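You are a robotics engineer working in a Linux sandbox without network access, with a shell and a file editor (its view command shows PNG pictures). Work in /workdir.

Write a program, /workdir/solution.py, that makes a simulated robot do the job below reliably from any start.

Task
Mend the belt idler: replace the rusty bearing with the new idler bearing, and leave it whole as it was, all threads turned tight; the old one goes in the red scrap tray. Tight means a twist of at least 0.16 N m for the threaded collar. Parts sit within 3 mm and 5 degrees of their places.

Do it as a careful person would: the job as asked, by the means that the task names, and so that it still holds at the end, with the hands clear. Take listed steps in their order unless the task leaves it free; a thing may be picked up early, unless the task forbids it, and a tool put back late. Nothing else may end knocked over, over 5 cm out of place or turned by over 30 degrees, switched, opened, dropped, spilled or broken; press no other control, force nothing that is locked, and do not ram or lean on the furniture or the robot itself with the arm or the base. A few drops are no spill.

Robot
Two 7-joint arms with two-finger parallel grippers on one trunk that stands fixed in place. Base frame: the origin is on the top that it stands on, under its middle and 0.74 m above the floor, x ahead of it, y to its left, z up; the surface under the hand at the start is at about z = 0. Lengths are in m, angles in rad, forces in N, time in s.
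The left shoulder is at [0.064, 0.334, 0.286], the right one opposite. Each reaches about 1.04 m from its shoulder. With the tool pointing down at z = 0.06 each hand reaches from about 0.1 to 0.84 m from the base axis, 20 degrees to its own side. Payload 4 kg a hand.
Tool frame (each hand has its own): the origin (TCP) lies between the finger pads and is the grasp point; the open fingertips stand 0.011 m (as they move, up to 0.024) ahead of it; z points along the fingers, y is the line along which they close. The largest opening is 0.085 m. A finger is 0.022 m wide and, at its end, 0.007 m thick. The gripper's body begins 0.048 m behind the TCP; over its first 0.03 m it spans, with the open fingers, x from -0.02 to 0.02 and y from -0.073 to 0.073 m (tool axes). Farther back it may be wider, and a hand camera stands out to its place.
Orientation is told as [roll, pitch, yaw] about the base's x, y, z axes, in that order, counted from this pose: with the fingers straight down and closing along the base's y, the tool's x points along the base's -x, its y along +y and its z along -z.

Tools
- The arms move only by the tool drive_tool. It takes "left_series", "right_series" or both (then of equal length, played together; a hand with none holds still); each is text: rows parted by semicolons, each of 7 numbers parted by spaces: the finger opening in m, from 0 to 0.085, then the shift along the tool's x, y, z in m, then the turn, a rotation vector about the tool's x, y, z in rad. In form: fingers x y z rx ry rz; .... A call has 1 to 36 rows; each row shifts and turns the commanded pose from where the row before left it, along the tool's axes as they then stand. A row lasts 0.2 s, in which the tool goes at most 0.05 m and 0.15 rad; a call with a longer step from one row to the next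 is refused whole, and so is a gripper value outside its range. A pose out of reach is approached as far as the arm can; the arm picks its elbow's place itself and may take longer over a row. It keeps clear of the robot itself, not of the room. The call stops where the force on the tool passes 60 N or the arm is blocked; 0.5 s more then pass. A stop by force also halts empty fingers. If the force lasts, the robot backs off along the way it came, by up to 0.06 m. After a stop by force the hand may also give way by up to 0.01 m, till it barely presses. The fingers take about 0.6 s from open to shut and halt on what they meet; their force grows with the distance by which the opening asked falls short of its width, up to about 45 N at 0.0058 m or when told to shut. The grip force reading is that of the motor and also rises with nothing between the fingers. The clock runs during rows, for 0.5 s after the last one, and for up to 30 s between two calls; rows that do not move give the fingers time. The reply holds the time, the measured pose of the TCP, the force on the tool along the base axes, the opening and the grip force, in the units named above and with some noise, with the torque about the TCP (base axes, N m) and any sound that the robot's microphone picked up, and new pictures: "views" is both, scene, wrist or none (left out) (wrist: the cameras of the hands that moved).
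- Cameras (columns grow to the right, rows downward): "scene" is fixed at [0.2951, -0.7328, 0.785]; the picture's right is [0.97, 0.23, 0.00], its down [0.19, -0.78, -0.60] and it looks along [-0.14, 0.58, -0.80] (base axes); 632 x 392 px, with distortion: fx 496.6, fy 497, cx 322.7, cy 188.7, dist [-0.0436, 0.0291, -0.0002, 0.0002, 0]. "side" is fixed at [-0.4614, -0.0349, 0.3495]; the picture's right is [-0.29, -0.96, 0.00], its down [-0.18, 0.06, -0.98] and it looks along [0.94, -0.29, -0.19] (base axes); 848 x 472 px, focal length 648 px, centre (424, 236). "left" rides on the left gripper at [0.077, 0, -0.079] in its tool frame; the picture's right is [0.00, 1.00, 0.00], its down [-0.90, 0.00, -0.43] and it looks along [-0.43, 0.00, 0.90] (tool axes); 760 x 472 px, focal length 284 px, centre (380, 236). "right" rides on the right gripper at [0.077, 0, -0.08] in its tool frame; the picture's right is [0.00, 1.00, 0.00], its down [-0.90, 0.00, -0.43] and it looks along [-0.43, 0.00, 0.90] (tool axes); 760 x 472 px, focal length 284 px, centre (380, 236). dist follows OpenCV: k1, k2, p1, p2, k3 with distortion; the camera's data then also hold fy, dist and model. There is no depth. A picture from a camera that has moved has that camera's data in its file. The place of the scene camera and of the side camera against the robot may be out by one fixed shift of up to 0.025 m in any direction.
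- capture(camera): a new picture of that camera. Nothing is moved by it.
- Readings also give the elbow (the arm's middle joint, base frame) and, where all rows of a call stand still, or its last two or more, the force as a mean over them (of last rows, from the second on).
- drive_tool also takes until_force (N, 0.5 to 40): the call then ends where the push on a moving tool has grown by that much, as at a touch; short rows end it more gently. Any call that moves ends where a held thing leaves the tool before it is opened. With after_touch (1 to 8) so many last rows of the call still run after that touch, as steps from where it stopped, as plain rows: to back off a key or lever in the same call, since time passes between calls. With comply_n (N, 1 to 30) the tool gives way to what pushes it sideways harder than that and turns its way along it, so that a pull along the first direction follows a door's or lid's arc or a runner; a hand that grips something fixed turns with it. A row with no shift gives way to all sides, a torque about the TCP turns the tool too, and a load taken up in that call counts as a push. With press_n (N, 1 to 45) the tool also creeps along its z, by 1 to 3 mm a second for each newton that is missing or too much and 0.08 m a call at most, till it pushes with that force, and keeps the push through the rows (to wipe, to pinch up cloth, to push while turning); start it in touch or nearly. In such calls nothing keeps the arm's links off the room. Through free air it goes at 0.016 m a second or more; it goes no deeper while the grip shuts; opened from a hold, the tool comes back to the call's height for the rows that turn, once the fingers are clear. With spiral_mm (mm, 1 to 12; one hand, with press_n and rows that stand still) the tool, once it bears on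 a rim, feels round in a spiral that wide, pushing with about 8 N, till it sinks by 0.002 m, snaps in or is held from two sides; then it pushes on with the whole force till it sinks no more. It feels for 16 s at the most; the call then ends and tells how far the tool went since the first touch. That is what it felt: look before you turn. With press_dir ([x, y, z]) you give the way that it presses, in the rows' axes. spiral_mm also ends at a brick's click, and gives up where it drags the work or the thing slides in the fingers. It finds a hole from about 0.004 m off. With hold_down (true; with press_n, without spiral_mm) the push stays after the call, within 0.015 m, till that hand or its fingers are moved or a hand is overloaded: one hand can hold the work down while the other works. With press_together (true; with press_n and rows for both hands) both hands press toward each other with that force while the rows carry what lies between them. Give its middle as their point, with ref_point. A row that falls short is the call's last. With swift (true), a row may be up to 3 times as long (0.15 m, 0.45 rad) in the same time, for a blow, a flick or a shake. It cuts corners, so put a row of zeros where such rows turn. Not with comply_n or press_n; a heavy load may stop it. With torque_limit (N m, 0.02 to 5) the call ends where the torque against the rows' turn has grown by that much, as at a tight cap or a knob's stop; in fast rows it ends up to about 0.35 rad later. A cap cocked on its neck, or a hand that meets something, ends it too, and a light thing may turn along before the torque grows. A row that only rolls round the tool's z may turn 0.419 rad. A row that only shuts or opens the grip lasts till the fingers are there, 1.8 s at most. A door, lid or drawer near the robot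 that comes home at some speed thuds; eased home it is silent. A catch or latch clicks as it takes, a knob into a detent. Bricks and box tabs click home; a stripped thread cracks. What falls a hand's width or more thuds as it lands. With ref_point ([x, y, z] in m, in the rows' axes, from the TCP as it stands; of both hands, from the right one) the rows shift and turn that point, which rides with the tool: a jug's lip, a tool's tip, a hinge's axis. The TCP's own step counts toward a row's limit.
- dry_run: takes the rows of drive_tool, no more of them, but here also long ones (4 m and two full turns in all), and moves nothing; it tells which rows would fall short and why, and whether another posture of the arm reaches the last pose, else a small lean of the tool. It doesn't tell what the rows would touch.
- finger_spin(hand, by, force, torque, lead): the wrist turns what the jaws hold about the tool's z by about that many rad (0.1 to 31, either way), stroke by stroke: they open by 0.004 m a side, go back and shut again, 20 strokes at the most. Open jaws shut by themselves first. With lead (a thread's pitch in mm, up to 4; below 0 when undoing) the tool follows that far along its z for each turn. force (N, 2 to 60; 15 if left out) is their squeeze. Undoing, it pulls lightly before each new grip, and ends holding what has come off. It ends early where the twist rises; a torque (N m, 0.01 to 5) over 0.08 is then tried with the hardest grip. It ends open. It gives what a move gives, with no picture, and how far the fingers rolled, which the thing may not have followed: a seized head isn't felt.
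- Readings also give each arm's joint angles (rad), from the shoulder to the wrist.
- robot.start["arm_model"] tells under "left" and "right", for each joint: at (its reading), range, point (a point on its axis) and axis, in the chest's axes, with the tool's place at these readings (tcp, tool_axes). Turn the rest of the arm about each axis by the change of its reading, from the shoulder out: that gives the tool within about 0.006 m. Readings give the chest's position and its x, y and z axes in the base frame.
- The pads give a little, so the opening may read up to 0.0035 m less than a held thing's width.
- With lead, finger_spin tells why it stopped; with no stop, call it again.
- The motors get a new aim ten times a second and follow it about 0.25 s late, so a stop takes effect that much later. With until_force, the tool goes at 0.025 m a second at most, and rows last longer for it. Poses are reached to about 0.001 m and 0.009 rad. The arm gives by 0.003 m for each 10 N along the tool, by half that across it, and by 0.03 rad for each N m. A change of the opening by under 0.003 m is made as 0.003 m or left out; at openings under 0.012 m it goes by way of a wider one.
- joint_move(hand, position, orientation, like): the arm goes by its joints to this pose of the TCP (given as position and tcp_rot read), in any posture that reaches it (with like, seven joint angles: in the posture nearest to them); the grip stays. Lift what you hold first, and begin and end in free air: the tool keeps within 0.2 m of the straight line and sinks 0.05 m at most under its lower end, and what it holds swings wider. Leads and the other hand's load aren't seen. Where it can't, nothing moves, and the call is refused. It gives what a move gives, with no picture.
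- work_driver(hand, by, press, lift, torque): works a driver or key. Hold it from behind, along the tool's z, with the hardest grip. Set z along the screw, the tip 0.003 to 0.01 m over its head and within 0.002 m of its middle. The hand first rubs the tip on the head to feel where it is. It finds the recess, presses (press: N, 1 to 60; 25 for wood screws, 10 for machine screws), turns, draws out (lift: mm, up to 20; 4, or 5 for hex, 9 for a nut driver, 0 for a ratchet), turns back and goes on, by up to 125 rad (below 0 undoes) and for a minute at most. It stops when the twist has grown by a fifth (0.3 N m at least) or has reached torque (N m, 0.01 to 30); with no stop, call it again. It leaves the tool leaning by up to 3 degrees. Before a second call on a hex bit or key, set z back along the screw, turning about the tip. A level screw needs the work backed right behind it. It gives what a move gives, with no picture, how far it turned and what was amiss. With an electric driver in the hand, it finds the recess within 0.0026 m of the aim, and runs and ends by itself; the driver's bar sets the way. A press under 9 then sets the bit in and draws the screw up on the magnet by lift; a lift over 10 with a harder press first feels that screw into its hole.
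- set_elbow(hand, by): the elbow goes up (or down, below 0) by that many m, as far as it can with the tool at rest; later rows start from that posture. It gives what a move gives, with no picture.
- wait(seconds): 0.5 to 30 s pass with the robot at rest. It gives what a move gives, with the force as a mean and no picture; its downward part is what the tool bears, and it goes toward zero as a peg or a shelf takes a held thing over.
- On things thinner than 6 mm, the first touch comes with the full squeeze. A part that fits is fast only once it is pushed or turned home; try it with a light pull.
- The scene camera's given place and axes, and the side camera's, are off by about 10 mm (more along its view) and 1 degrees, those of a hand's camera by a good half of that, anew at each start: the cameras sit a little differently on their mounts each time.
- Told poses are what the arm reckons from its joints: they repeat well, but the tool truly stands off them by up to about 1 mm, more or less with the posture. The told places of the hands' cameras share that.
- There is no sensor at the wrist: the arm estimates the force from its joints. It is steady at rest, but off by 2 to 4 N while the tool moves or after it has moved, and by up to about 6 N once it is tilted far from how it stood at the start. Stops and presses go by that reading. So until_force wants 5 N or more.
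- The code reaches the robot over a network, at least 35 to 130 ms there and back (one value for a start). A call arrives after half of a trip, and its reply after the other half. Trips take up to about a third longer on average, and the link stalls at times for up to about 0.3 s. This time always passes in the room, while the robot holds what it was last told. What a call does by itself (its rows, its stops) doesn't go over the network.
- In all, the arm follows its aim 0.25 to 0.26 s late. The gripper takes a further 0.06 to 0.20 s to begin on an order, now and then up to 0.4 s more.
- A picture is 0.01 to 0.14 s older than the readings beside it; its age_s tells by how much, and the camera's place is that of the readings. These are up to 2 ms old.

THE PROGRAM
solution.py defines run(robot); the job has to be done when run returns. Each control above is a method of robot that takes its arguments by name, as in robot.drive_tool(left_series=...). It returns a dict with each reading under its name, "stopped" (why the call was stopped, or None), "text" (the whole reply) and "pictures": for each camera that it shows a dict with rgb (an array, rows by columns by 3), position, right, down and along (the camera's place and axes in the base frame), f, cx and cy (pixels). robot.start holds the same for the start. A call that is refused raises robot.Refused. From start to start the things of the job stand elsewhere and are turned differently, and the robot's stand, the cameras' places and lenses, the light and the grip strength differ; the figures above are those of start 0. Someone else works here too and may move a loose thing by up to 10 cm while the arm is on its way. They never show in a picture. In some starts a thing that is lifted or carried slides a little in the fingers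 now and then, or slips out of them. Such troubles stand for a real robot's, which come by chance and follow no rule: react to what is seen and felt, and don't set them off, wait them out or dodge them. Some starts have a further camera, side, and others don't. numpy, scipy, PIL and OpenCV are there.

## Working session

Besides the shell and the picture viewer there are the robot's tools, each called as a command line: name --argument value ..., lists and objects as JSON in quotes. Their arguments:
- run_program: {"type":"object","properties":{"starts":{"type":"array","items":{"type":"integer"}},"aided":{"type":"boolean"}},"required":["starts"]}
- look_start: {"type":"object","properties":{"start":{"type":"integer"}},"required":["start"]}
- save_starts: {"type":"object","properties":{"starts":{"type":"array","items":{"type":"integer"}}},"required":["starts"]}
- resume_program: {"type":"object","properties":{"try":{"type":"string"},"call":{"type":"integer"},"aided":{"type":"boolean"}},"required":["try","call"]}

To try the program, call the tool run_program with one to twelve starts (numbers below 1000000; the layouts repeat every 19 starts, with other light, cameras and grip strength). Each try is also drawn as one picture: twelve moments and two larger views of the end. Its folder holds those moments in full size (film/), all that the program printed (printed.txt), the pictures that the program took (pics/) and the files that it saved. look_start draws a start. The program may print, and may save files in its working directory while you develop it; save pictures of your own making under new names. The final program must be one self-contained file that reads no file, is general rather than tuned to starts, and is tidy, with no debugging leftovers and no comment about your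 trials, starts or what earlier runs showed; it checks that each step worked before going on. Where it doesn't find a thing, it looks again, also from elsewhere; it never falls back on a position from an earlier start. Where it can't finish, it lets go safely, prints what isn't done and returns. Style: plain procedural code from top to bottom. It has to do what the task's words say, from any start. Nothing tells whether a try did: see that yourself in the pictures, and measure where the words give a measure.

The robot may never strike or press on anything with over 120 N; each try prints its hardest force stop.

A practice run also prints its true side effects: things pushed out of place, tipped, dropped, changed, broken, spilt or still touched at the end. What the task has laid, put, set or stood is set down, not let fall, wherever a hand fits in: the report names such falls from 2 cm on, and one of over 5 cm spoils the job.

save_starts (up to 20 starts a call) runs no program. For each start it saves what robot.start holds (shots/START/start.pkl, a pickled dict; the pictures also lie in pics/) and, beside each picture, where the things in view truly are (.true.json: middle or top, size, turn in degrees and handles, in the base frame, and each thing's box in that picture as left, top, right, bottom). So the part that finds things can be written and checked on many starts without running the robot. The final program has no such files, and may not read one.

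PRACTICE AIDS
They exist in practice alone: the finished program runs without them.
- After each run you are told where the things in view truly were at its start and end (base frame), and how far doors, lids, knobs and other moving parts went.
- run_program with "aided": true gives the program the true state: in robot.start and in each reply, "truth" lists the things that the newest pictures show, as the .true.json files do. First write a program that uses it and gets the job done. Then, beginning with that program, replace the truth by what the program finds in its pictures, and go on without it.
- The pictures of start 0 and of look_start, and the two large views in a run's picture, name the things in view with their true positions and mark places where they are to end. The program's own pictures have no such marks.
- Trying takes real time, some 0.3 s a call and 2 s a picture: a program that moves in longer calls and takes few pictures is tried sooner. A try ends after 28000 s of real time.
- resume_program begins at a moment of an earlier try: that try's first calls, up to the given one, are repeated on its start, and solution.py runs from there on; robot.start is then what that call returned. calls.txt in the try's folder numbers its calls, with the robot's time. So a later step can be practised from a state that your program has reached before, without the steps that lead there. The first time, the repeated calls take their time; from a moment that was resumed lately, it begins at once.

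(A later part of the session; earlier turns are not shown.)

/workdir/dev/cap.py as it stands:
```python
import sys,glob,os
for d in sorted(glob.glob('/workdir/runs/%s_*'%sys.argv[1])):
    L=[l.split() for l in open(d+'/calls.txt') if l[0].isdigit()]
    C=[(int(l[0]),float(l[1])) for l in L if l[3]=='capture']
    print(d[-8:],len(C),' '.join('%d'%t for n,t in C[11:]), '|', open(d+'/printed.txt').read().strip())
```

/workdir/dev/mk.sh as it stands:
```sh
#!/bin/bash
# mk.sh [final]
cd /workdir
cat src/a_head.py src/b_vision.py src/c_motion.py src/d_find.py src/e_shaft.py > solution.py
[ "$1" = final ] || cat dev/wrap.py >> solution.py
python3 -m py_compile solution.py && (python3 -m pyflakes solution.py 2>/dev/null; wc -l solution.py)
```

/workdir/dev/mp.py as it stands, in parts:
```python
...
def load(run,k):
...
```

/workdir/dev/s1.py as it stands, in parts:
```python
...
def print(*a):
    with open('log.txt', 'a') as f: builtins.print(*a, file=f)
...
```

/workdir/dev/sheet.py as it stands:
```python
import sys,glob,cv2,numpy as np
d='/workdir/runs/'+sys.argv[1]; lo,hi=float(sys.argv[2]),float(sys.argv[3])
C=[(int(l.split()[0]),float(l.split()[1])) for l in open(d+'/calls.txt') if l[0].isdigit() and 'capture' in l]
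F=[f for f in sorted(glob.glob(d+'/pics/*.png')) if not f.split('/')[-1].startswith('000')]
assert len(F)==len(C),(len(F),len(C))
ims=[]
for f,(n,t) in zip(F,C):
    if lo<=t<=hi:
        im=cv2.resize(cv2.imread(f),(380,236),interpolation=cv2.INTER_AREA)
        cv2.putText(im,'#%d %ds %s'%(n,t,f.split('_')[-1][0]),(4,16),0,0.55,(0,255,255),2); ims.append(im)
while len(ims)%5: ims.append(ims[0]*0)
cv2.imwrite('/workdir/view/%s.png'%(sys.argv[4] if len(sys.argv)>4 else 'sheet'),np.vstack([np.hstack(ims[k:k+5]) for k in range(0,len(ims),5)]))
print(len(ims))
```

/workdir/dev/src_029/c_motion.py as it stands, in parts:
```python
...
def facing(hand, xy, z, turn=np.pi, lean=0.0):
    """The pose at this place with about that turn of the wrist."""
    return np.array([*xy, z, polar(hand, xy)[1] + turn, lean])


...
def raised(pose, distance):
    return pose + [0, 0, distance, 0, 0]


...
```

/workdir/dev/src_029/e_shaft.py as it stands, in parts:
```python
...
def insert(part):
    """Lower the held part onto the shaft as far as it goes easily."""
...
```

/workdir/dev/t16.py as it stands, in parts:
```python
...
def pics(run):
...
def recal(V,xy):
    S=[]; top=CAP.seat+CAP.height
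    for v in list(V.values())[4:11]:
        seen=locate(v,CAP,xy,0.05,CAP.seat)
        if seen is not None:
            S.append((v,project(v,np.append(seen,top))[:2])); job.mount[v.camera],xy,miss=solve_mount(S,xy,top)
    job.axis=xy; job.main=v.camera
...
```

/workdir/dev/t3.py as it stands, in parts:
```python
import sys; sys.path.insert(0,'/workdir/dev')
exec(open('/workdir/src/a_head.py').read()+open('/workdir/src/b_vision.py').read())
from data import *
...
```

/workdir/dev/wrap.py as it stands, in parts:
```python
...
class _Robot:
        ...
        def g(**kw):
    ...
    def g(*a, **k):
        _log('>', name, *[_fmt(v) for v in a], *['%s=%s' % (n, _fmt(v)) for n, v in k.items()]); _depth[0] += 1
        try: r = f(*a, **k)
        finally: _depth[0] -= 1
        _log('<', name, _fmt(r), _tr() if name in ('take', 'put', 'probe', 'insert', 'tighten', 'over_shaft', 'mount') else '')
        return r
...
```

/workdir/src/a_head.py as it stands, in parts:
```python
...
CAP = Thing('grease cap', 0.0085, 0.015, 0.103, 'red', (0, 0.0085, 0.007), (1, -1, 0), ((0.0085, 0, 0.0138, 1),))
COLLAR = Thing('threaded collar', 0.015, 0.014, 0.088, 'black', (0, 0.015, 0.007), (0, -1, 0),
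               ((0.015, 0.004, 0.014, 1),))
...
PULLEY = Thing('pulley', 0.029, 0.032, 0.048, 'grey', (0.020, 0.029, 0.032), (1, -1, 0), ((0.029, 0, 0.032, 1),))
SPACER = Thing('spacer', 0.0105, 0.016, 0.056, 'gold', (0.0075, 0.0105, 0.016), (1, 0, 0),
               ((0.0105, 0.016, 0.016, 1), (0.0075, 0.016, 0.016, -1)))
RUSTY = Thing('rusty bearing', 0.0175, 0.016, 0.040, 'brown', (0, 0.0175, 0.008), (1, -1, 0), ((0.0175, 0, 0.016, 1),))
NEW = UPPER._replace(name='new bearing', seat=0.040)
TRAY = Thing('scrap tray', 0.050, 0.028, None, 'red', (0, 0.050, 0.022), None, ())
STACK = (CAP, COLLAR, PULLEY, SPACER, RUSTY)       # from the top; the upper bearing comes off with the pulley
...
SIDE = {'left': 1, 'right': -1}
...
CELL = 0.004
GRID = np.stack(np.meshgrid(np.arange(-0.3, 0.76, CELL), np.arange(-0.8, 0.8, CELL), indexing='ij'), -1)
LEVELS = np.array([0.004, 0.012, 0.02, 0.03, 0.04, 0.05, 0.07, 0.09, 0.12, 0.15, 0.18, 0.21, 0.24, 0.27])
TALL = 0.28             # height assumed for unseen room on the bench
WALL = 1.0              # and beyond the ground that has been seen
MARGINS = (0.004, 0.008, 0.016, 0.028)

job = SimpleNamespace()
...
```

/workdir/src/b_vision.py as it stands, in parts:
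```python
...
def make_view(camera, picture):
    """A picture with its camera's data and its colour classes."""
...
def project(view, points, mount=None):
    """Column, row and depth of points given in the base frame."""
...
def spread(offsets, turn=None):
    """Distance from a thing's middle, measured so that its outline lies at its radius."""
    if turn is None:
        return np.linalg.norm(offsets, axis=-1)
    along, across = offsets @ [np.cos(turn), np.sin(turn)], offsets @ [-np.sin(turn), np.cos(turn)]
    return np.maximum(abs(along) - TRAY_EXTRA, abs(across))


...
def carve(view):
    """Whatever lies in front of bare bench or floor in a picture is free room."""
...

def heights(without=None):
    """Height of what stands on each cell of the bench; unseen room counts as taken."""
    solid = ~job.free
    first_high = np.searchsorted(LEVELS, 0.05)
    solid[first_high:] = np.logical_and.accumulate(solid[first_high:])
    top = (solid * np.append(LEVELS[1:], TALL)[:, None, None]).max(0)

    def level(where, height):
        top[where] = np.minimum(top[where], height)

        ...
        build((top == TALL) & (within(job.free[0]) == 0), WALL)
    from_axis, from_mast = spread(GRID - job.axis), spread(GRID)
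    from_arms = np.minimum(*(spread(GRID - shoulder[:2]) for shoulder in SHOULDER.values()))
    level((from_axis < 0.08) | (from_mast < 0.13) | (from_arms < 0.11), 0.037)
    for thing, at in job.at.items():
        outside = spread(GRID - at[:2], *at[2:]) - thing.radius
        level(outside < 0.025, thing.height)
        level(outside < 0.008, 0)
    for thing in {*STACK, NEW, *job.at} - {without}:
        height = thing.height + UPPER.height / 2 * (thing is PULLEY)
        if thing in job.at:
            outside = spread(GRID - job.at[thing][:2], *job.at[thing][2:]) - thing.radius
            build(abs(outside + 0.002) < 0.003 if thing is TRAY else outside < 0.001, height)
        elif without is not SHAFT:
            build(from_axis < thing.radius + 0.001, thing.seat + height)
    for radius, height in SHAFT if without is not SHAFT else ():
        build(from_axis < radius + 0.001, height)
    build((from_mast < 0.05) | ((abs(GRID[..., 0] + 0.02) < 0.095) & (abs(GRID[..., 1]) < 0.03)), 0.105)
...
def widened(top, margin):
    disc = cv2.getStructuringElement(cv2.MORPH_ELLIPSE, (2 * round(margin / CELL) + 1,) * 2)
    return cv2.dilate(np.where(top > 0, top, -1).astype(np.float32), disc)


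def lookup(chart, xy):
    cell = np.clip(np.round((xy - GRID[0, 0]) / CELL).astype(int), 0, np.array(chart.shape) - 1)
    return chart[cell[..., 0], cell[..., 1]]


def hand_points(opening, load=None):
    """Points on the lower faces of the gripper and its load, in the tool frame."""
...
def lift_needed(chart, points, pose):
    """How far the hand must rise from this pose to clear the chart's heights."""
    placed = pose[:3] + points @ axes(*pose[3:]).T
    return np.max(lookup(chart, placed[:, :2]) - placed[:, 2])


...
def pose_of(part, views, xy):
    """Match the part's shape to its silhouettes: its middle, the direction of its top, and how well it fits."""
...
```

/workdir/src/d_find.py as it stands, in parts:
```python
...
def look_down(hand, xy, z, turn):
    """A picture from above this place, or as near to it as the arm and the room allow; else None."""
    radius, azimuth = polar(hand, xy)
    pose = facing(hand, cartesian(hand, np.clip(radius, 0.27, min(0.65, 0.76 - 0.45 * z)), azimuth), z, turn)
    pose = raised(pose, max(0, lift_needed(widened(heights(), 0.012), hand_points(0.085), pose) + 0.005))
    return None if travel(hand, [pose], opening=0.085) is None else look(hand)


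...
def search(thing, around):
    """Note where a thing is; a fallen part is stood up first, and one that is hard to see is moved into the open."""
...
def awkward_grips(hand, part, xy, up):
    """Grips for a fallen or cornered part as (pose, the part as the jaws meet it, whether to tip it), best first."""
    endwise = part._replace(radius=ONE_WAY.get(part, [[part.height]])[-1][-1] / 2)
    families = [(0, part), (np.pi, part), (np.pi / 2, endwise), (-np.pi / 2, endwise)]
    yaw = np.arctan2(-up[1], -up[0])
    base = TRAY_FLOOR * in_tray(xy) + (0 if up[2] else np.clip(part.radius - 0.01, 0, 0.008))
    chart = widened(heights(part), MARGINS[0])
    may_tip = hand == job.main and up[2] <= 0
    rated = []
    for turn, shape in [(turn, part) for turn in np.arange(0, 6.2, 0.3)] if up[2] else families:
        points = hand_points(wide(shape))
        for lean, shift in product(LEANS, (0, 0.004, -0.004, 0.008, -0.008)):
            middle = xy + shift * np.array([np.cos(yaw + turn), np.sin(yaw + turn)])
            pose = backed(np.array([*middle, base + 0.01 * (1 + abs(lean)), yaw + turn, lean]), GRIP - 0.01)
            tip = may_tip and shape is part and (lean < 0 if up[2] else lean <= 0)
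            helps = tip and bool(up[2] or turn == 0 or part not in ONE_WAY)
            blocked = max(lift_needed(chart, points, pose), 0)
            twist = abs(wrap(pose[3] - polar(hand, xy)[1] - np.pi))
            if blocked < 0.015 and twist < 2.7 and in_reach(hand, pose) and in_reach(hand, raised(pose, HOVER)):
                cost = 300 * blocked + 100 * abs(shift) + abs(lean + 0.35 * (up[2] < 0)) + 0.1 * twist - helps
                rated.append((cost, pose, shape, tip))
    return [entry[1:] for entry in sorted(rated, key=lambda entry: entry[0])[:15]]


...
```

```bash
cd /workdir; grep -n -A7 '< fetch' runs/037_start100/log.txt | cut -c1-130 | head -12; dev/mk.sh final; cp solution.py dev/final_038.py; cp -r src dev/src_038; diff dev/final_029.py solution.py | grep -c '^[<>]'; grep -nE 'truth|open\(|print\(' solution.py
```

```text
173:< fetch None 
174-> over_shaft collar load=collar
175-  #145 l t207 275.3 -238.7 133.6 y1.36 l0.00 w2.3 F -0 1 -0 T-0.16 o0.0/30  the held thing left the tool; the commanded pose i
176-< over_shaft False idl(188 -327 8|0) pul(226 -255 64|0) idl(226 -255 80|0) col(318 -214 7|0) cap(320 -293 8|0) tra(389 -488 14
177-> fetch collar
178-  > take collar
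179-Traceback (most recent call last):
180-  File "solution.py", line 1195, in run
1138 solution.py
26
1137:        print(f'Stopped: {trouble}. Not done: {", ".join(undone)}.')
```

run_program --starts '[120,121,122,123,124,125,126,127,128,129]' --aided false

```text
start 120: the program ran to its end; ended at 618 s after 391 calls; force stops 0; side effects: none; picture: runs/038_start120/film.png
truly, at the start (base frame, m): idler bearing middle [0.116, -0.11, 0.008], turned -86.0 degrees; idler pulley middle [0.18, -0.04, 0.064], turned -90.0 degrees; idler bearing middle [0.18, -0.04, 0.08], turned -90.0 degrees; threaded collar middle [0.18, -0.04, 0.095], turned -90.0 degrees; grease cap middle [0.18, -0.04, 0.111], turned -90.0 degrees; rusty bearing middle [0.18, -0.04, 0.048], turned -90.0 degrees; red scrap tray top [0.298, -0.088, 0.004], turned 134.0 degrees; leaflet middle [0.504, -0.013, 0.133], turned -91.0 degrees; scrap tray middle [0.298, -0.088, 0.014], turned 134.0 degrees
truly, at the end (base frame, m): idler bearing middle [0.18, -0.04, 0.048], turned -82.0 degrees; idler pulley middle [0.18, -0.04, 0.064], turned -89.0 degrees; idler bearing middle [0.18, -0.04, 0.08], turned -43.0 degrees; threaded collar middle [0.18, -0.04, 0.095], turned -153.0 degrees; grease cap middle [0.18, -0.04, 0.111], turned -90.0 degrees; rusty bearing middle [0.293, -0.089, 0.012], turned -125.0 degrees; red scrap tray top [0.298, -0.088, 0.004], turned 135.0 degrees; scrap tray middle [0.298, -0.088, 0.014], turned 135.0 degrees; leaflet middle [0.504, -0.013, 0.133], turned -91.0 degrees

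start 121: the program ran to its end; ended at 745 s after 465 calls; force stops 0; side effects: none; picture: runs/038_start121/film.png
truly, at the start (base frame, m): idler bearing middle [0.467, -0.32, 0.008], turned -111.0 degrees; idler pulley middle [0.226, -0.255, 0.064], turned -45.0 degrees; idler bearing middle [0.226, -0.255, 0.08], turned -45.0 degrees; threaded collar middle [0.226, -0.255, 0.095], turned -45.0 degrees; grease cap middle [0.226, -0.255, 0.111], turned -45.0 degrees; red scrap tray top [0.287, -0.392, 0.004], turned 138.0 degrees; leaflet middle [0.385, -0.029, 0.133], turned -34.0 degrees; scrap tray middle [0.287, -0.392, 0.014], turned 138.0 degrees
truly, at the end (base frame, m): idler bearing middle [0.226, -0.255, 0.048], turned 3.0 degrees; idler pulley middle [0.226, -0.255, 0.064], turned -41.0 degrees; idler bearing middle [0.226, -0.255, 0.08], turned -53.0 degrees; threaded collar middle [0.226, -0.255, 0.095], turned -109.0 degrees; grease cap middle [0.226, -0.255, 0.111], turned -6.0 degrees; rusty bearing middle [0.283, -0.385, 0.012], turned -52.0 degrees; red scrap tray top [0.287, -0.392, 0.004], turned 138.0 degrees; scrap tray middle [0.287, -0.392, 0.014], turned 138.0 degrees; leaflet middle [0.385, -0.029, 0.133], turned -34.0 degrees

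start 122: the program ran to its end; ended at 622 s after 397 calls; force stops 0; side effects: none; picture: runs/038_start122/film.png
truly, at the start (base frame, m): idler bearing middle [0.279, 0.104, 0.008], turned 141.0 degrees; idler pulley middle [0.18, 0.06, 0.064], turned -90.0 degrees; idler bearing middle [0.18, 0.06, 0.08], turned -90.0 degrees; threaded collar middle [0.18, 0.06, 0.095], turned -90.0 degrees; grease cap middle [0.18, 0.06, 0.111], turned -90.0 degrees; red scrap tray top [0.245, -0.136, 0.004], turned 20.0 degrees; leaflet middle [0.484, 0.135, 0.133], turned -92.0 degrees; scrap tray middle [0.245, -0.136, 0.014], turned 20.0 degrees
truly, at the end (base frame, m): idler bearing middle [0.18, 0.06, 0.048], turned 153.0 degrees; idler pulley middle [0.18, 0.06, 0.064], turned -95.0 degrees; idler bearing middle [0.18, 0.06, 0.08], turned -51.0 degrees; threaded collar middle [0.18, 0.06, 0.095], turned -167.0 degrees; grease cap middle [0.18, 0.06, 0.111], turned -90.0 degrees; rusty bearing middle [0.243, -0.133, 0.012], turned -81.0 degrees; red scrap tray top [0.245, -0.136, 0.004], turned 20.0 degrees; scrap tray middle [0.245, -0.136, 0.014], turned 20.0 degrees; leaflet middle [0.484, 0.135, 0.133], turned -92.0 degrees

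start 123: the program ran to its end; ended at 667 s after 432 calls; force stops 0; side effects: none; picture: runs/038_start123/film.png
truly, at the start (base frame, m): idler bearing middle [0.087, -0.049, 0.008], turned -62.0 degrees; idler pulley middle [0.18, 0.06, 0.064], turned -90.0 degrees; idler bearing middle [0.18, 0.06, 0.08], turned -90.0 degrees; threaded collar middle [0.18, 0.06, 0.095], turned -90.0 degrees; grease cap middle [0.18, 0.06, 0.111], turned -90.0 degrees; red scrap tray top [0.308, -0.088, 0.004], turned -17.0 degrees; leaflet middle [0.505, 0.04, 0.133], turned -92.0 degrees; scrap tray middle [0.308, -0.088, 0.014], turned -17.0 degrees
truly, at the end (base frame, m): idler bearing middle [0.18, 0.06, 0.048], turned -50.0 degrees; idler pulley middle [0.18, 0.06, 0.064], turned -107.0 degrees; idler bearing middle [0.18, 0.06, 0.08], turned -81.0 degrees; threaded collar middle [0.18, 0.06, 0.095], turned -163.0 degrees; grease cap middle [0.18, 0.06, 0.111], turned -89.0 degrees; rusty bearing middle [0.305, -0.084, 0.012], turned -71.0 degrees; red scrap tray top [0.308, -0.088, 0.004], turned -17.0 degrees; scrap tray middle [0.308, -0.088, 0.014], turned -17.0 degrees; leaflet middle [0.505, 0.04, 0.133], turned -92.0 degrees

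start 124: the program ran to its end; ended at 633 s after 395 calls; force stops 0; side effects: none; picture: runs/038_start124/film.png
truly, at the start (base frame, m): idler bearing middle [0.328, 0.054, 0.008], turned 138.0 degrees; idler pulley middle [0.18, 0.06, 0.064], turned -90.0 degrees; idler bearing middle [0.18, 0.06, 0.08], turned -90.0 degrees; threaded collar middle [0.18, 0.06, 0.095], turned -90.0 degrees; grease cap middle [0.18, 0.06, 0.111], turned -90.0 degrees; rusty bearing middle [0.18, 0.06, 0.048], turned -90.0 degrees; red scrap tray top [0.316, -0.126, 0.004], turned -86.0 degrees; leaflet middle [0.501, -0.013, 0.133], turned -88.0 degrees; scrap tray middle [0.316, -0.126, 0.014], turned -86.0 degrees
truly, at the end (base frame, m): idler bearing middle [0.18, 0.06, 0.048], turned 38.0 degrees; idler pulley middle [0.18, 0.06, 0.064], turned -82.0 degrees; idler bearing middle [0.18, 0.06, 0.08], turned -30.0 degrees; threaded collar middle [0.18, 0.06, 0.095], turned -163.0 degrees; grease cap middle [0.18, 0.06, 0.111], turned -88.0 degrees; rusty bearing middle [0.317, -0.117, 0.012], turned -10.0 degrees; red scrap tray top [0.316, -0.126, 0.004], turned -86.0 degrees; scrap tray middle [0.316, -0.126, 0.014], turned -86.0 degrees; leaflet middle [0.501, -0.013, 0.133], turned -88.0 degrees

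start 125: the program ran to its end; ended at 667 s after 420 calls; force stops 0; side effects: none; picture: runs/038_start125/film.png
truly, at the start (base frame, m): idler bearing middle [0.306, -0.261, 0.008], turned 138.0 degrees; idler pulley middle [0.226, -0.255, 0.064], turned -45.0 degrees; idler bearing middle [0.226, -0.255, 0.08], turned -45.0 degrees; threaded collar middle [0.226, -0.255, 0.095], turned -45.0 degrees; grease cap middle [0.226, -0.255, 0.111], turned -45.0 degrees; rusty bearing middle [0.226, -0.255, 0.048], turned -45.0 degrees; red scrap tray top [0.365, -0.424, 0.004], turned 24.0 degrees; leaflet middle [0.397, -0.033, 0.133], turned -55.0 degrees; scrap tray middle [0.365, -0.424, 0.014], turned 24.0 degrees
truly, at the end (base frame, m): idler bearing middle [0.226, -0.255, 0.048], turned -165.0 degrees; idler pulley middle [0.227, -0.255, 0.064], turned -42.0 degrees; idler bearing middle [0.226, -0.254, 0.08], turned -28.0 degrees; threaded collar middle [0.226, -0.255, 0.095], turned -154.0 degrees; grease cap middle [0.226, -0.255, 0.111], turned -44.0 degrees; rusty bearing middle [0.369, -0.432, 0.012], turned -166.0 degrees; red scrap tray top [0.365, -0.424, 0.004], turned 24.0 degrees; scrap tray middle [0.365, -0.424, 0.014], turned 24.0 degrees; leaflet middle [0.397, -0.033, 0.133], turned -55.0 degrees

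start 126: the program ran to its end; ended at 605 s after 389 calls; force stops 0; side effects: none; picture: runs/038_start126/film.png
truly, at the start (base frame, m): idler bearing middle [0.108, -0.093, 0.008], turned -114.0 degrees; idler pulley middle [0.18, -0.04, 0.064], turned -90.0 degrees; idler bearing middle [0.18, -0.04, 0.08], turned -90.0 degrees; threaded collar middle [0.18, -0.04, 0.095], turned -90.0 degrees; grease cap middle [0.18, -0.04, 0.111], turned -90.0 degrees; red scrap tray top [0.3, -0.082, 0.004], turned 55.0 degrees; leaflet middle [0.509, -0.069, 0.133], turned -89.0 degrees; scrap tray middle [0.3, -0.082, 0.014], turned 55.0 degrees
truly, at the end (base frame, m): idler bearing middle [0.18, -0.04, 0.048], turned -83.0 degrees; idler pulley middle [0.18, -0.04, 0.064], turned -84.0 degrees; idler bearing middle [0.18, -0.04, 0.08], turned -78.0 degrees; threaded collar middle [0.18, -0.04, 0.095], turned -153.0 degrees; grease cap middle [0.18, -0.04, 0.111], turned -89.0 degrees; rusty bearing middle [0.298, -0.079, 0.012], turned -71.0 degrees; red scrap tray top [0.3, -0.082, 0.004], turned 55.0 degrees; scrap tray middle [0.3, -0.082, 0.014], turned 55.0 degrees; leaflet middle [0.509, -0.069, 0.133], turned -89.0 degrees

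start 127: the program ran to its end; ended at 438 s after 285 calls; force stops 0; side effects: none; picture: runs/038_start127/film.png
truly, at the start (base frame, m): idler bearing middle [0.212, 0.03, 0.008], turned 80.0 degrees; idler pulley middle [0.18, 0.06, 0.064], turned -90.0 degrees; idler bearing middle [0.18, 0.06, 0.08], turned -90.0 degrees; threaded collar middle [0.18, 0.06, 0.095], turned -90.0 degrees; grease cap middle [0.18, 0.06, 0.111], turned -90.0 degrees; red scrap tray top [0.305, -0.131, 0.004], turned 100.0 degrees; leaflet middle [0.494, 0.049, 0.133], turned -92.0 degrees; scrap tray middle [0.305, -0.131, 0.014], turned 100.0 degrees
truly, at the end (base frame, m): idler bearing middle [0.378, -0.079, 0.018], turned -96.0 degrees; bearing spacer middle [0.244, 0.1, 0.008], turned -137.0 degrees; idler pulley middle [0.276, 0.152, 0.016], turned -115.0 degrees; idler bearing middle [0.277, 0.152, 0.032], turned -94.0 degrees; threaded collar middle [0.173, -0.048, 0.007], turned 167.0 degrees; grease cap middle [0.281, 0.079, 0.008], turned -12.0 degrees; rusty bearing middle [0.299, -0.116, 0.012], turned 5.0 degrees; red scrap tray top [0.305, -0.131, 0.004], turned 100.0 degrees; scrap tray middle [0.305, -0.131, 0.014], turned 100.0 degrees; leaflet middle [0.496, 0.049, 0.133], turned -91.0 degrees
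Stopped: the new bearing lies where it cannot be gripped. Not done: building up the idler, scrapping the rusty bearing.

start 128: the program ran to its end; ended at 693 s after 451 calls; force stops 0; side effects: none; picture: runs/038_start128/film.png
truly, at the start (base frame, m): idler bearing middle [0.326, -0.195, 0.008], turned -5.0 degrees; idler pulley middle [0.226, -0.255, 0.064], turned -45.0 degrees; idler bearing middle [0.226, -0.255, 0.08], turned -45.0 degrees; threaded collar middle [0.226, -0.255, 0.095], turned -45.0 degrees; grease cap middle [0.226, -0.255, 0.111], turned -45.0 degrees; red scrap tray top [0.389, -0.488, 0.004], turned -45.0 degrees; leaflet middle [0.436, -0.07, 0.133], turned -51.0 degrees; scrap tray middle [0.389, -0.488, 0.014], turned -45.0 degrees
truly, at the end (base frame, m): idler bearing middle [0.226, -0.255, 0.048], turned 24.0 degrees; idler pulley middle [0.226, -0.255, 0.064], turned -43.0 degrees; idler bearing middle [0.226, -0.255, 0.08], turned 6.0 degrees; threaded collar middle [0.226, -0.255, 0.095], turned -109.0 degrees; grease cap middle [0.226, -0.255, 0.111], turned -42.0 degrees; rusty bearing middle [0.399, -0.494, 0.012], turned 48.0 degrees; red scrap tray top [0.389, -0.488, 0.004], turned -45.0 degrees; scrap tray middle [0.389, -0.488, 0.014], turned -45.0 degrees; leaflet middle [0.436, -0.07, 0.133], turned -51.0 degrees

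start 129: the program ran to its end; ended at 795 s after 525 calls; force stops 0; side effects: none; picture: runs/038_start129/film.png
truly, at the start (base frame, m): idler bearing middle [0.195, -0.196, 0.008], turned -148.0 degrees; idler pulley middle [0.156, -0.184, 0.064], turned -45.0 degrees; idler bearing middle [0.156, -0.184, 0.08], turned -45.0 degrees; threaded collar middle [0.156, -0.184, 0.095], turned -45.0 degrees; grease cap middle [0.156, -0.184, 0.111], turned -45.0 degrees; red scrap tray top [0.318, -0.417, 0.004], turned -45.0 degrees; leaflet middle [0.366, -0.04, 0.133], turned -25.0 degrees; scrap tray middle [0.318, -0.417, 0.014], turned -45.0 degrees
truly, at the end (base frame, m): idler bearing middle [0.156, -0.184, 0.048], turned 1.0 degrees; idler pulley middle [0.156, -0.184, 0.064], turned -45.0 degrees; idler bearing middle [0.155, -0.184, 0.08], turned -28.0 degrees; threaded collar middle [0.156, -0.184, 0.095], turned -113.0 degrees; grease cap middle [0.156, -0.184, 0.111], turned -44.0 degrees; rusty bearing middle [0.32, -0.418, 0.012], turned -59.0 degrees; red scrap tray top [0.318, -0.417, 0.004], turned -45.0 degrees; scrap tray middle [0.318, -0.417, 0.014], turned -45.0 degrees; leaflet middle [0.366, -0.04, 0.133], turned -25.0 degrees
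```

```bash
cd /workdir; python3 dev/cap.py 038; python3 dev/sheet.py 038_start127 260 1000; sed -n '/^19[5-9] \|^2[0-9][0-9] /p' runs/038_start127/calls.txt | sed 's/ s drive_tool/d/; s/ s dry_run/?/; s/ s capture/ CAP/; s/ s set_elbow/e/' | tr '\n' ';'
```

```text
start120 22 78 183 225 270 320 331 381 410 448 582 616 | 
start121 32 80 188 235 278 333 343 347 359 373 386 400 410 422 473 504 544 675 711 715 725 743 | 
start122 23 76 183 220 229 272 326 336 384 416 455 587 620 | 
start123 28 74 181 223 265 314 326 330 335 344 357 360 364 433 461 498 630 665 | 
start124 23 75 187 232 274 324 336 340 389 420 462 598 631 | 
start125 26 76 188 234 275 326 336 386 416 456 460 600 634 639 648 665 | 
start126 22 74 178 222 262 311 321 368 397 435 570 603 | 
start127 29 74 184 224 273 325 336 340 346 360 373 377 381 402 407 416 422 429 435 | Stopped: the new bearing lies where it cannot be gripped. Not done: building up the idler, scrapping the rusty bearing.
start128 32 79 187 229 270 320 330 392 422 460 594 630 639 644 647 652 656 662 665 670 681 691 | 
start129 36 80 189 228 269 319 332 343 354 415 444 481 630 677 688 696 700 705 711 718 751 757 761 766 774 793 | 
15
195 330.2d;196 331.2d;197 332.4d;198 333.3?;199 335.5d;200 336.2d;201 336.3 CAP;202 336.8?;203 339.5d;204 340.3d;205 340.4 CAP;206 341.6?;207 344.2d;208 345.6e;209 346.4d;210 346.4 CAP;211 347.5d;212 349.1d;213 350.8d;214 351.8d;215 352.1?;216 359.4d;217 360.2d;218 360.3 CAP;219 363.7d;220 364.8d;221 365.8d;222 366.8d;223 367.7?;224 372.6d;225 373.4d;226 373.5 CAP;227 374.0?;228 376.4d;229 377.1d;230 377.2 CAP;231 378.4?;232 380.8d;233 381.6d;234 381.7 CAP;235 382.6d;236 384.2d;237 385.9d;238 387.1d;239 387.3?;240 389.2d;241 390.3d;242 391.1d;243 391.3?;244 392.5d;245 393.3d;246 398.1d;247 399.6d;248 399.9?;249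 401.2d;250 402.0d;251 402.1 CAP;252 402.6?;253 406.8d;254 407.6d;255 407.6 CAP;256 408.1?;257 415.3d;258 416.1d;259 416.1 CAP;260 416.8?;261 421.6d;262 422.4d;263 422.5 CAP;264 423.0?;265 423.9e;266 423.9?;267 424.0?;268 424.1?;269 424.2?;270 424.4?;271 425.2e;272 425.4?;273 425.5?;274 425.6?;275 425.6?;276 425.9?;277 428.7d;278 429.5d;279 429.6 CAP;280 430.0?;281 434.2d;282 435.0d;283 435.1 CAP;284 437.1d;285 438.3d;
```

View /workdir/view/sheet.png

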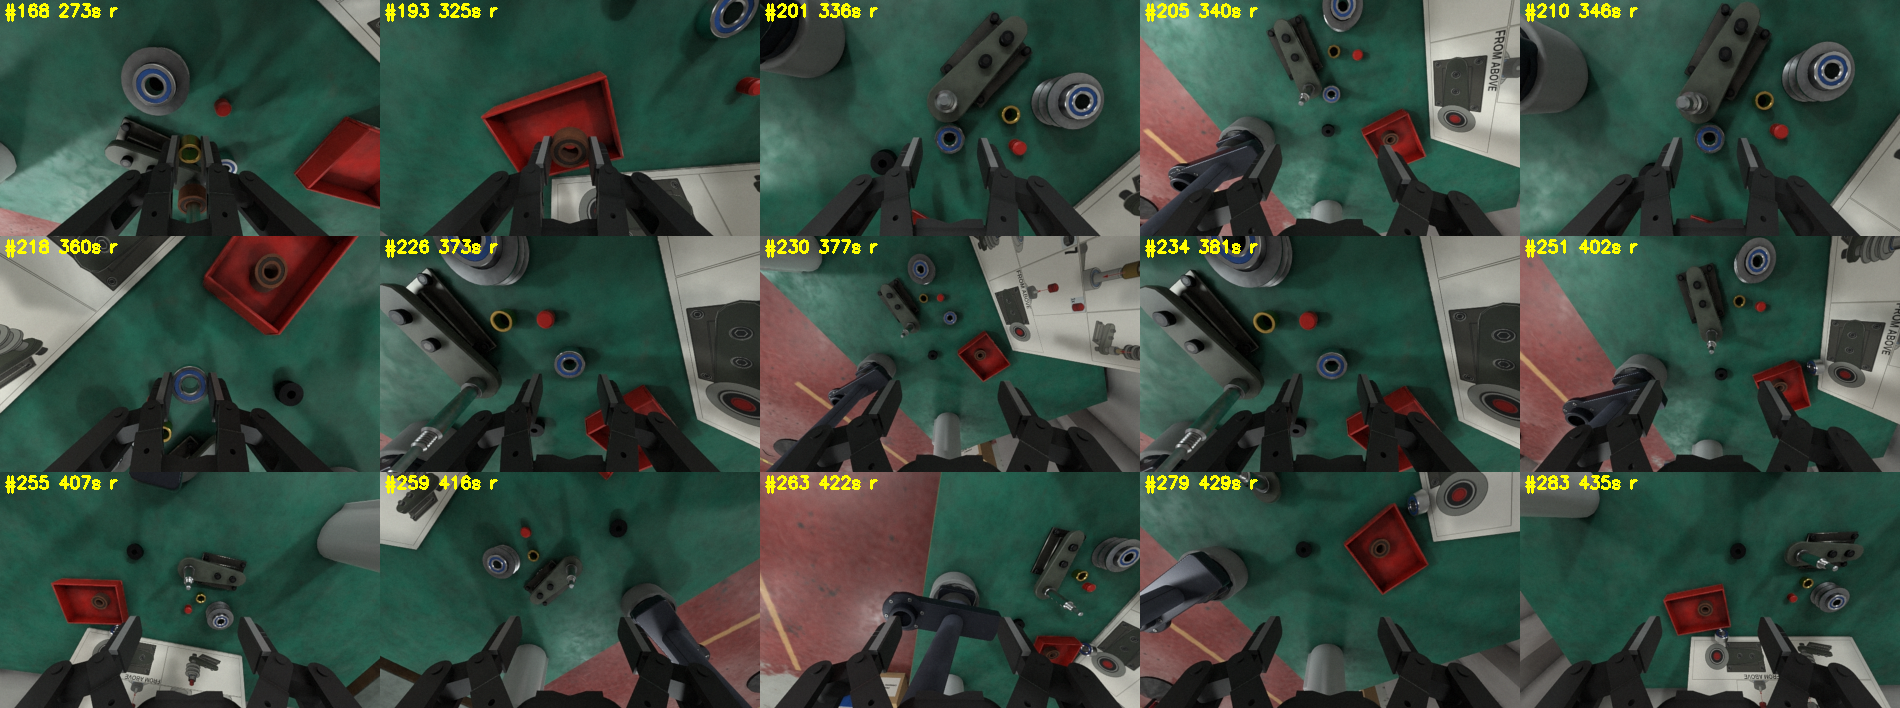

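```bash
cd /workdir; cat > dev/t20.py <<'EOF'
import sys; sys.path.insert(0,'/workdir/dev')
from t16 import *
import json
V=pics('038_start127'); job.mount={}; job.at={}
recal(V,np.array([0.18,0.06]))
job.free=np.zeros((len(LEVELS),*GRID.shape[:2]),bool); job.bench=job.free[:1].copy()
for c in ('left','right','scene'):
    p=json.load(open('/workdir/runs/038_start127/pics/000_%s.json'%c)); p['rgb']=cv2.imread('/workdir/runs/038_start127/pics/000_%s.png'%c)[...,::-1].copy(); carve(make_view(c,p))
for n,v in V.items(): carve(v)
job.at={TRAY:np.array([0.305,-0.131,np.radians(100)]),CAP:np.array([0.281,0.079]),RUSTY:np.array([0.299,-0.116]),SPACER:np.array([0.244,0.1]),PULLEY:np.array([0.276,0.152]),COLLAR:np.array([0.173,-0.048])}
c=np.array([0.378,-0.079])
if __name__=='__main__':
    xy,up,fit=pose_of(NEW,[V[279],V[283]],c); print(xy,up,fit)
    top=heights(NEW)
    xs=np.arange(0.33,0.56,0.012)
    print('    ',' '.join('%3d'%(1e3*x) for x in xs))
    for y in np.arange(0.03,-0.17,-0.02): print('%4d'%(1e3*y),' '.join('%3d'%(1e3*lookup(top,np.array([x,y]))) for x in xs))
    for hand in SIDE: print(hand,len(awkward_grips(hand,NEW,xy,up)))
    cv2.imwrite('/workdir/view/vw.png',np.hstack([cv2.resize(V[n].rgb[...,::-1][max(0,int(w)-90):int(w)+90,int(u)-110:int(u)+110]*1.3,(550,450)) for n in (251,279,283) for u,w,_ in [project(V[n],np.array([*c,0.018]))]]))
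EOF
python3 dev/t20.py; python3 - <<'EOF'
import json,glob
for f in sorted(glob.glob('/workdir/shots/13/pics/*scene.true.json')):
    d=json.load(open(f)); T=d if isinstance(d,list) else d.get('things',d)
    print([t for t in T if t['name']=='leaflet'])
EOF
```

```text
[ 0.3725 -0.083 ] [-0.92387953 -0.38268343  0.        ] 0.24791396
     330 342 354 366 378 390 402 414 426 438 450 462 474 486 498 510 522 534 546 558
  30   0   0   0   0   0 280 280 280 280 280 280 280 280 280 280 280 280 280 280 280
   9   0   0   0   0   0 280 280 280 280 280 280 280 280 280 280 280 280 280 280 280
 -10   0   0   0   0 240 280 280 280 280 280 280 280 280 280 280 280 280 280 280 280
 -30   0   0   0   0   0 280 280 280 280 280 280 280 280 280 280 280 280 280 280 280
 -50   0   0   0   0   0 210 270 280 280 280 280 280 280 280 280 280 280 280 280 280
 -70   0   0   0   0   0 180 240 280 280 280 280 280 280 280 280 280 280 280 280 280
 -90   0   0   0   0   0 150 180 210 240 280 280 280 280 280 280 280 280 280 280 280
-110   0   0   0   0   0  70 150 180 180 210 280 280 280 280 280 280 280 280 280 280
-130   0   0  28   0   0  50 120 150 150 180 210 280 280 280 280 280 280 280 280 280
-150   0   0  28   0   0  20  50  90 120 120 150 180 280 280 280 280 280 280 280 280
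left 0
right 0
[{'name': 'leaflet', 'centre': [0.494, 0.049, 0.133], 'size': [0.42, 0.193, 0.265], 'yaw': -92.0, 'tilt': 0, 'foot_top_z': [0.0, 0.265], 'box': [311, 76, 556, 305]}][ WARN:0@5.969] global loadsave.cpp:1063 imwrite_ Unsupported depth image for selected encoder is fallbacked to CV_8U.
```

View /workdir/view/vw.png

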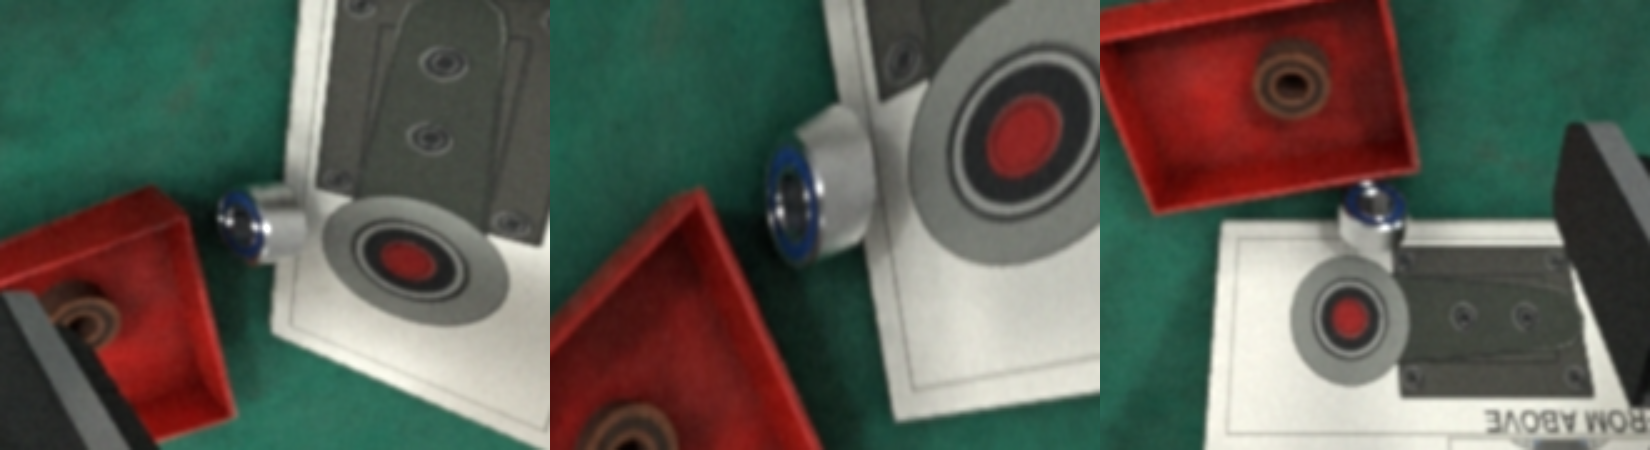

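```bash
cd /workdir; python3 - <<'EOF'
p='src/a_head.py'; s=open(p).read()
old="MARGINS = ("
new="SLANT = 2.3             # rise per run that the leaflet's sheet stays under\nMARGINS = ("
assert old in s; open(p,'w').write(s.replace(old,new))

p='src/b_vision.py'; s=open(p).read()
old='''def heights(without=None):
'''
new='''def ramp(top):
    """Cut tall unseen room down to a ramp that rises away from the idler, as the leaflet does."""
    tall = (top > 0.04) & (top < WALL)
    back = (job.axis - GRID[tall]) / spread(job.axis - GRID[tall])[:, None]
    run = sum(CELL * (lookup(top, GRID[tall] + back * step) > 0) for step in np.arange(0, TALL / SLANT, CELL))
    top[tall] = np.minimum(top[tall], SLANT * run)


def heights(without=None, slanted=False):
'''.replace('run = ','depth = ').replace('* run','* depth')
assert old in s; s=s.replace(old,new)
old='''    for thing in {*STACK, NEW, *job.at} - {without}:
'''
new='''    if slanted:
        ramp(top)
'''+old
assert old in s; s=s.replace(old,new)
open(p,'w').write(s)
EOF
cat > dev/t21.py <<'EOF'
import sys; sys.path.insert(0,'/workdir/dev')
from mp import *
import glob,re
best={}
for f in sorted(glob.glob('/workdir/runs/0[12]*/views.pkl')):
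    run=f.split('/')[-2]
    if run[:3] in('023','024','025'): continue
    best[int(run.split('start')[1])%19]=run
for lay in sorted(best):
    run=best[lay]; L=open('/workdir/runs/%s/log.txt'%run).read()
    k=int(re.search(r'> put \w+ cap.*?pic (\d+)',L,re.S).group(1))+2
    V=load(run,k)
    T=[t for p in V[:k] for t in p['truth'] or [] if t['name']=='leaflet']
    if not T: print(lay,'no leaflet seen'); continue
    c=np.array(T[0]['centre'][:2]); a=np.radians(T[0]['yaw']); u=np.array([np.cos(a),np.sin(a)]); n=np.array([-u[1],u[0]])
    if n@(c-job.axis)<0: n=-n
    s,d=(GRID-c)@u,(GRID-c)@n+0.193/2
    true=np.where((abs(s)<0.21)&(d>0)&(d<0.134),d*0.265/0.134,0)
    out=[]
    for sl in (False,True):
        top=widened(heights(slanted=sl),0.004); short=np.where(true>0,true-np.maximum(top,0),-1); i=np.unravel_index(np.argmax(short),short.shape)
        out.append('short %3.0f at s %4.0f d %3.0f, spare %3.0f'%(1e3*short.max(),1e3*s[i],1e3*d[i],1e3*np.median((top-true)[(true>0)&(d<0.05)])))
    print('%2d axis s %4.0f d %4.0f |'%(lay,1e3*(job.axis-c)@u,1e3*((job.axis-c)@n+0.0965)),' | '.join(out))
    if lay==13:
        v=job.views[4]; im=v.rgb[...,::-1].astype(np.uint8).copy()
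        for v in job.views[:6]:
            P=np.array([[*(c+u*si+n*(di-0.0965)),z] for si,di,z in ((-.21,0,0),(.21,0,0),(.21,.134,.265),(-.21,.134,.265))])
            x,y,dep=project(v,P); im=v.rgb[...,::-1].astype(np.uint8).copy()
            if dep.min()>0.02: cv2.polylines(im,[np.int32(np.stack([x,y],1))],True,(0,255,255),1)
            globals().setdefault('ims',[]).append(cv2.resize(im,(507,315)))
        cv2.imwrite('/workdir/view/vw.png',np.vstack([np.hstack(ims[:3]),np.hstack(ims[3:6])]))
EOF
time python3 dev/t21.py
```

```text
 0 axis s   75 d -203 | short  -1 at s -209 d 121, spare  95 | short  -1 at s -209 d 121, spare  37
 1 axis s    9 d -214 | short -15 at s   89 d 134, spare 213 | short -15 at s   89 d 134, spare  79
 2 axis s    9 d -191 | short 169 at s  205 d 131, spare 209 | short 169 at s  205 d 131, spare  79
 3 axis s  -74 d -236 | short -15 at s -158 d 134, spare 216 | short -15 at s -158 d 134, spare  90
 4 axis s -142 d -180 | short  -1 at s  208 d  45, spare  98 | short  -1 at s  208 d  45, spare  36
 5 axis s  -12 d -115 | short 214 at s -208 d 134, spare  35 | short 214 at s -208 d 134, spare  32
 6 axis s   32 d -227 | short -15 at s   85 d 134, spare 217 | short -15 at s   85 d 134, spare  80
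 7 axis s   -5 d -179 | short   8 at s -209 d 126, spare  62 | short   8 at s -209 d 126, spare  34
 8 axis s   86 d -206 | short -15 at s   42 d 134, spare 215 | short -15 at s   42 d 134, spare  87
 9 axis s   -7 d -229 | short -15 at s   96 d   7, spare 219 | short -15 at s   96 d   7, spare  83
10 axis s  -85 d -221 | short  -1 at s  210 d  60, spare 215 | short  -1 at s  210 d  60, spare  80
11 axis s   83 d -170 | short  -9 at s  210 d  56, spare 124 | short  -9 at s  210 d  56, spare  42
12 axis s  -34 d -232 | short -11 at s -210 d  55, spare 222 | short -11 at s -210 d  55, spare  93
13 axis s    1 d -218 | short -15 at s  -16 d 134, spare 220 | short -15 at s  -16 d 134, spare  82
14 axis s   12 d -183 | short -10 at s  209 d  40, spare 168 | short -10 at s  209 d  40, spare  34
15 axis s -130 d -123 | short 210 at s -208 d 132, spare  43 | short 210 at s -208 d 132, spare  37
16 axis s   66 d -226 | short -15 at s  152 d 134, spare 218 | short -15 at s  152 d 134, spare  89
17 axis s  -15 d -223 | short -15 at s  184 d 134, spare 220 | short -15 at s  184 d 134, spare  82
18 axis s  143 d -144 | short 193 at s  207 d 133, spare 215 | short 193 at s  207 d 133, spare  80
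real	0m35.261s
user	1m3.144s
sys	0m4.032s
```

View /workdir/view/vw.png

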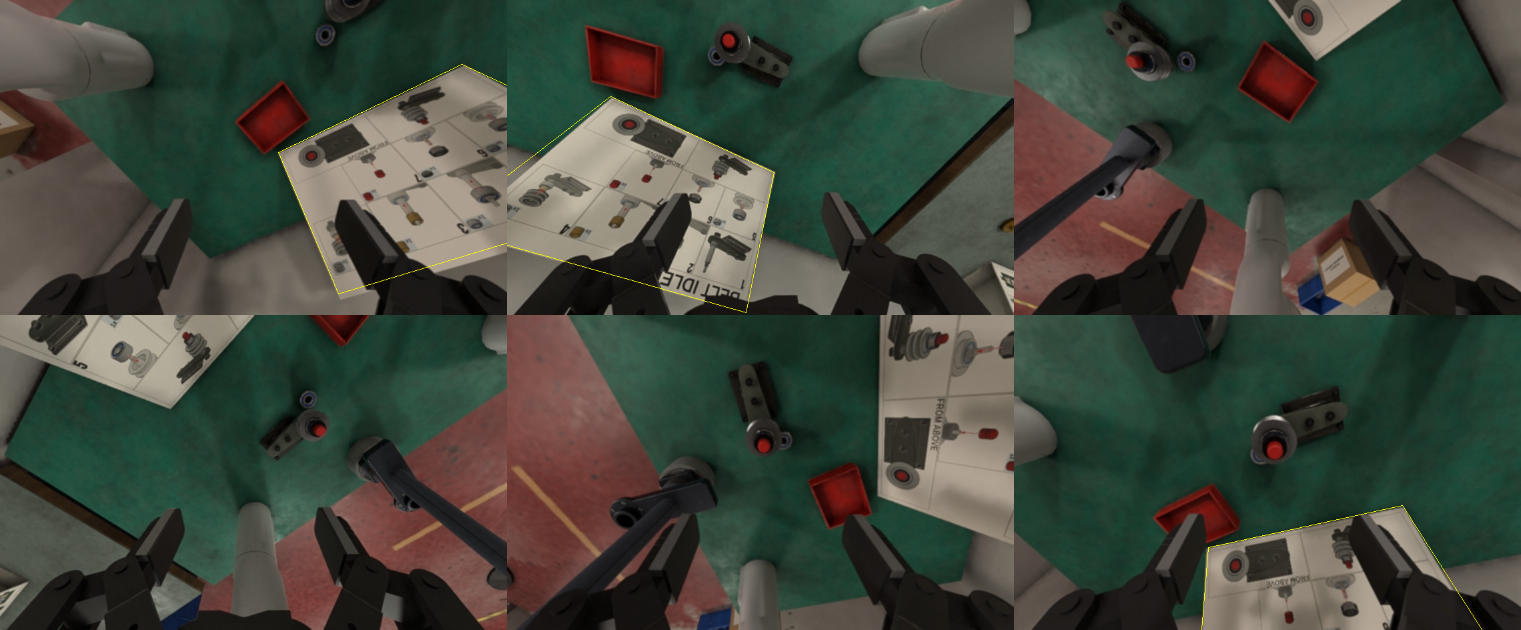

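```bash
cd /workdir; python3 - <<'EOF'
p='src/d_find.py'; s=open(p).read()
old="""    pose = raised(pose, max(0, lift_needed(widened(heights(), 0.012), hand_points(0.085), pose) + 0.005))
"""
new="""    pose = raised(pose, max(0, lift_needed(widened(heights(slanted=True), 0.012), hand_points(0.085), pose) + 0.005))
"""
assert old in s; s=s.replace(old,new)
old="    chart = widened(heights(part), MARGINS[0])\n    may_tip"
new="    chart = widened(heights(part, slanted=True), MARGINS[0])\n    may_tip"
assert old in s; s=s.replace(old,new)
open(p,'w').write(s)
EOF
cat > dev/t22.py <<'EOF'
import sys; sys.path.insert(0,'/workdir/dev')
from t20 import *
xs=np.arange(0.36,0.50,0.008)
print('    ',' '.join('%3d'%(1e3*x) for x in xs))
for sl in (False,True):
    top=heights(NEW,sl)
    for y in (0.15,0.05,-0.08): print('%4d'%(1e3*y),' '.join('%3d'%(1e3*lookup(top,np.array([x,y]))) for x in xs))
print('true',' '.join('%3d'%(1e3*max(0,(x-0.3975)*1.98)) for x in xs))
for up in (np.array([-0.924,-0.383,0]),np.array([-1.0,0,0]),np.array([1.0,0,0])):
    for hand in SIDE:
        G=awkward_grips(hand,NEW,c,up); print(up,hand,len(G),[(np.round(g[0][3:],2).tolist(),g[1].radius,g[2]) for g in G[:3]])
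for turn in (0.79,2.36,3.93,5.5):
    pose=facing('right',c,0.09,turn); print(turn,[round(0.09+max(0,lift_needed(widened(heights(slanted=s),0.012),hand_points(0.085),pose)+0.005),3) for s in (False,True)])
EOF
python3 dev/t22.py
```

```text
     360 368 376 384 392 400 408 416 424 432 440 448 456 464 472 480 488 496
 150   0   0   0 180 210 210 210 240 240 280 280 280 280 280 280 280 280 280
  50   0   0   0 280 280 280 280 280 280 280 280 280 280 280 280 280 280 280
 -80   0   0   0 150 150 180 210 240 240 280 280 280 280 280 280 280 280 280
 150   0   0   0   9  18  36  55  82 101 119 138 156 174 193 211 230 248 266
  50   0   0   0   9  27  46  64  82 101 119 138 156 174 193 211 230 248 266
 -80   0   0   0   9  27  55  73  92 119 138 156 174 193 211 230 257 276 280
true   0   0   0   0   0   4  20  36  52  68  84  99 115 131 147 163 179 195
[-0.924 -0.383  0.   ] left 0 []
[-0.924 -0.383  0.   ] right 0 []
[-1.  0.  0.] left 0 []
[-1.  0.  0.] right 0 []
[1. 0. 0.] left 0 []
[1. 0. 0.] right 0 []
0.79 [np.float64(0.31), np.float64(0.209)]
2.36 [np.float64(0.31), np.float64(0.217)]
3.93 [np.float64(0.31), np.float64(0.209)]
5.5 [np.float64(0.31), np.float64(0.112)]
```

```bash
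cd /workdir; cat > dev/t23.py <<'EOF'
import sys; sys.path.insert(0,'/workdir/dev')
from t20 import *
import mp
src=open('/workdir/src/b_vision.py').read()
body=src[src.index('def ramp'):src.index('def heights')]
for off,sl in ((None,2.3),(0,2.3),(0.008,2.3),(0.012,2.2),(0.016,2.2)):
    mp.SLANT=sl
    exec('def ramp(top): pass' if off is None else body.replace('SLANT * depth','SLANT * np.maximum(depth - %f, 0)'%off).replace('TALL / SLANT','0.15'),mp.__dict__)
    out=[]
    for xy,ups in (((0.378,-0.079),(0,0.39)),((0.385,0.0),(0,)),((0.379,0.0),(0,0.8,1.57)),((0.37,0.0),(0,0.8,1.57)),((0.36,0.0),(0,0.8,1.57))):
        for a in ups:
            G=awkward_grips('right',NEW,np.array(xy),-np.array([np.cos(a),np.sin(a),0]))
            out.append('%2d'%len(G)+(':%+.2f'%G[0][0][4] if G else ':     '))
        out.append('|')
    print(off,*out)
EOF
python3 dev/t23.py
```

```text
None  0:       0:      |  0:      |  0:       0:       0:      |  0:       0:       0:      |  0:       0:       0:      |
0  0:       0:      |  1:-0.20 |  7:-0.35  0:       4:+0.50 | 15:-0.20  2:-0.35 13:+0.50 | 15:-0.20 15:+0.50 15:-0.20 |
0.008  3:-0.35  0:      |  5:-0.20 | 12:-0.20  0:      13:+0.50 | 15:-0.20 12:+0.50 15:-0.20 | 15:+0.00 15:-0.20 15:+0.00 |
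0.012  7:-0.35  1:+0.50 | 12:-0.20 | 15:-0.20  9:+0.50 15:+0.50 | 15:+0.00 15:+0.50 15:+0.00 | 15:+0.00 15:+0.00 15:+0.00 |
0.016  7:-0.35  2:+0.50 | 15:-0.20 | 15:-0.20 13:+0.50 15:+0.00 | 15:+0.00 15:-0.20 15:+0.00 | 15:+0.00 15:+0.00 15:+0.00 |
```

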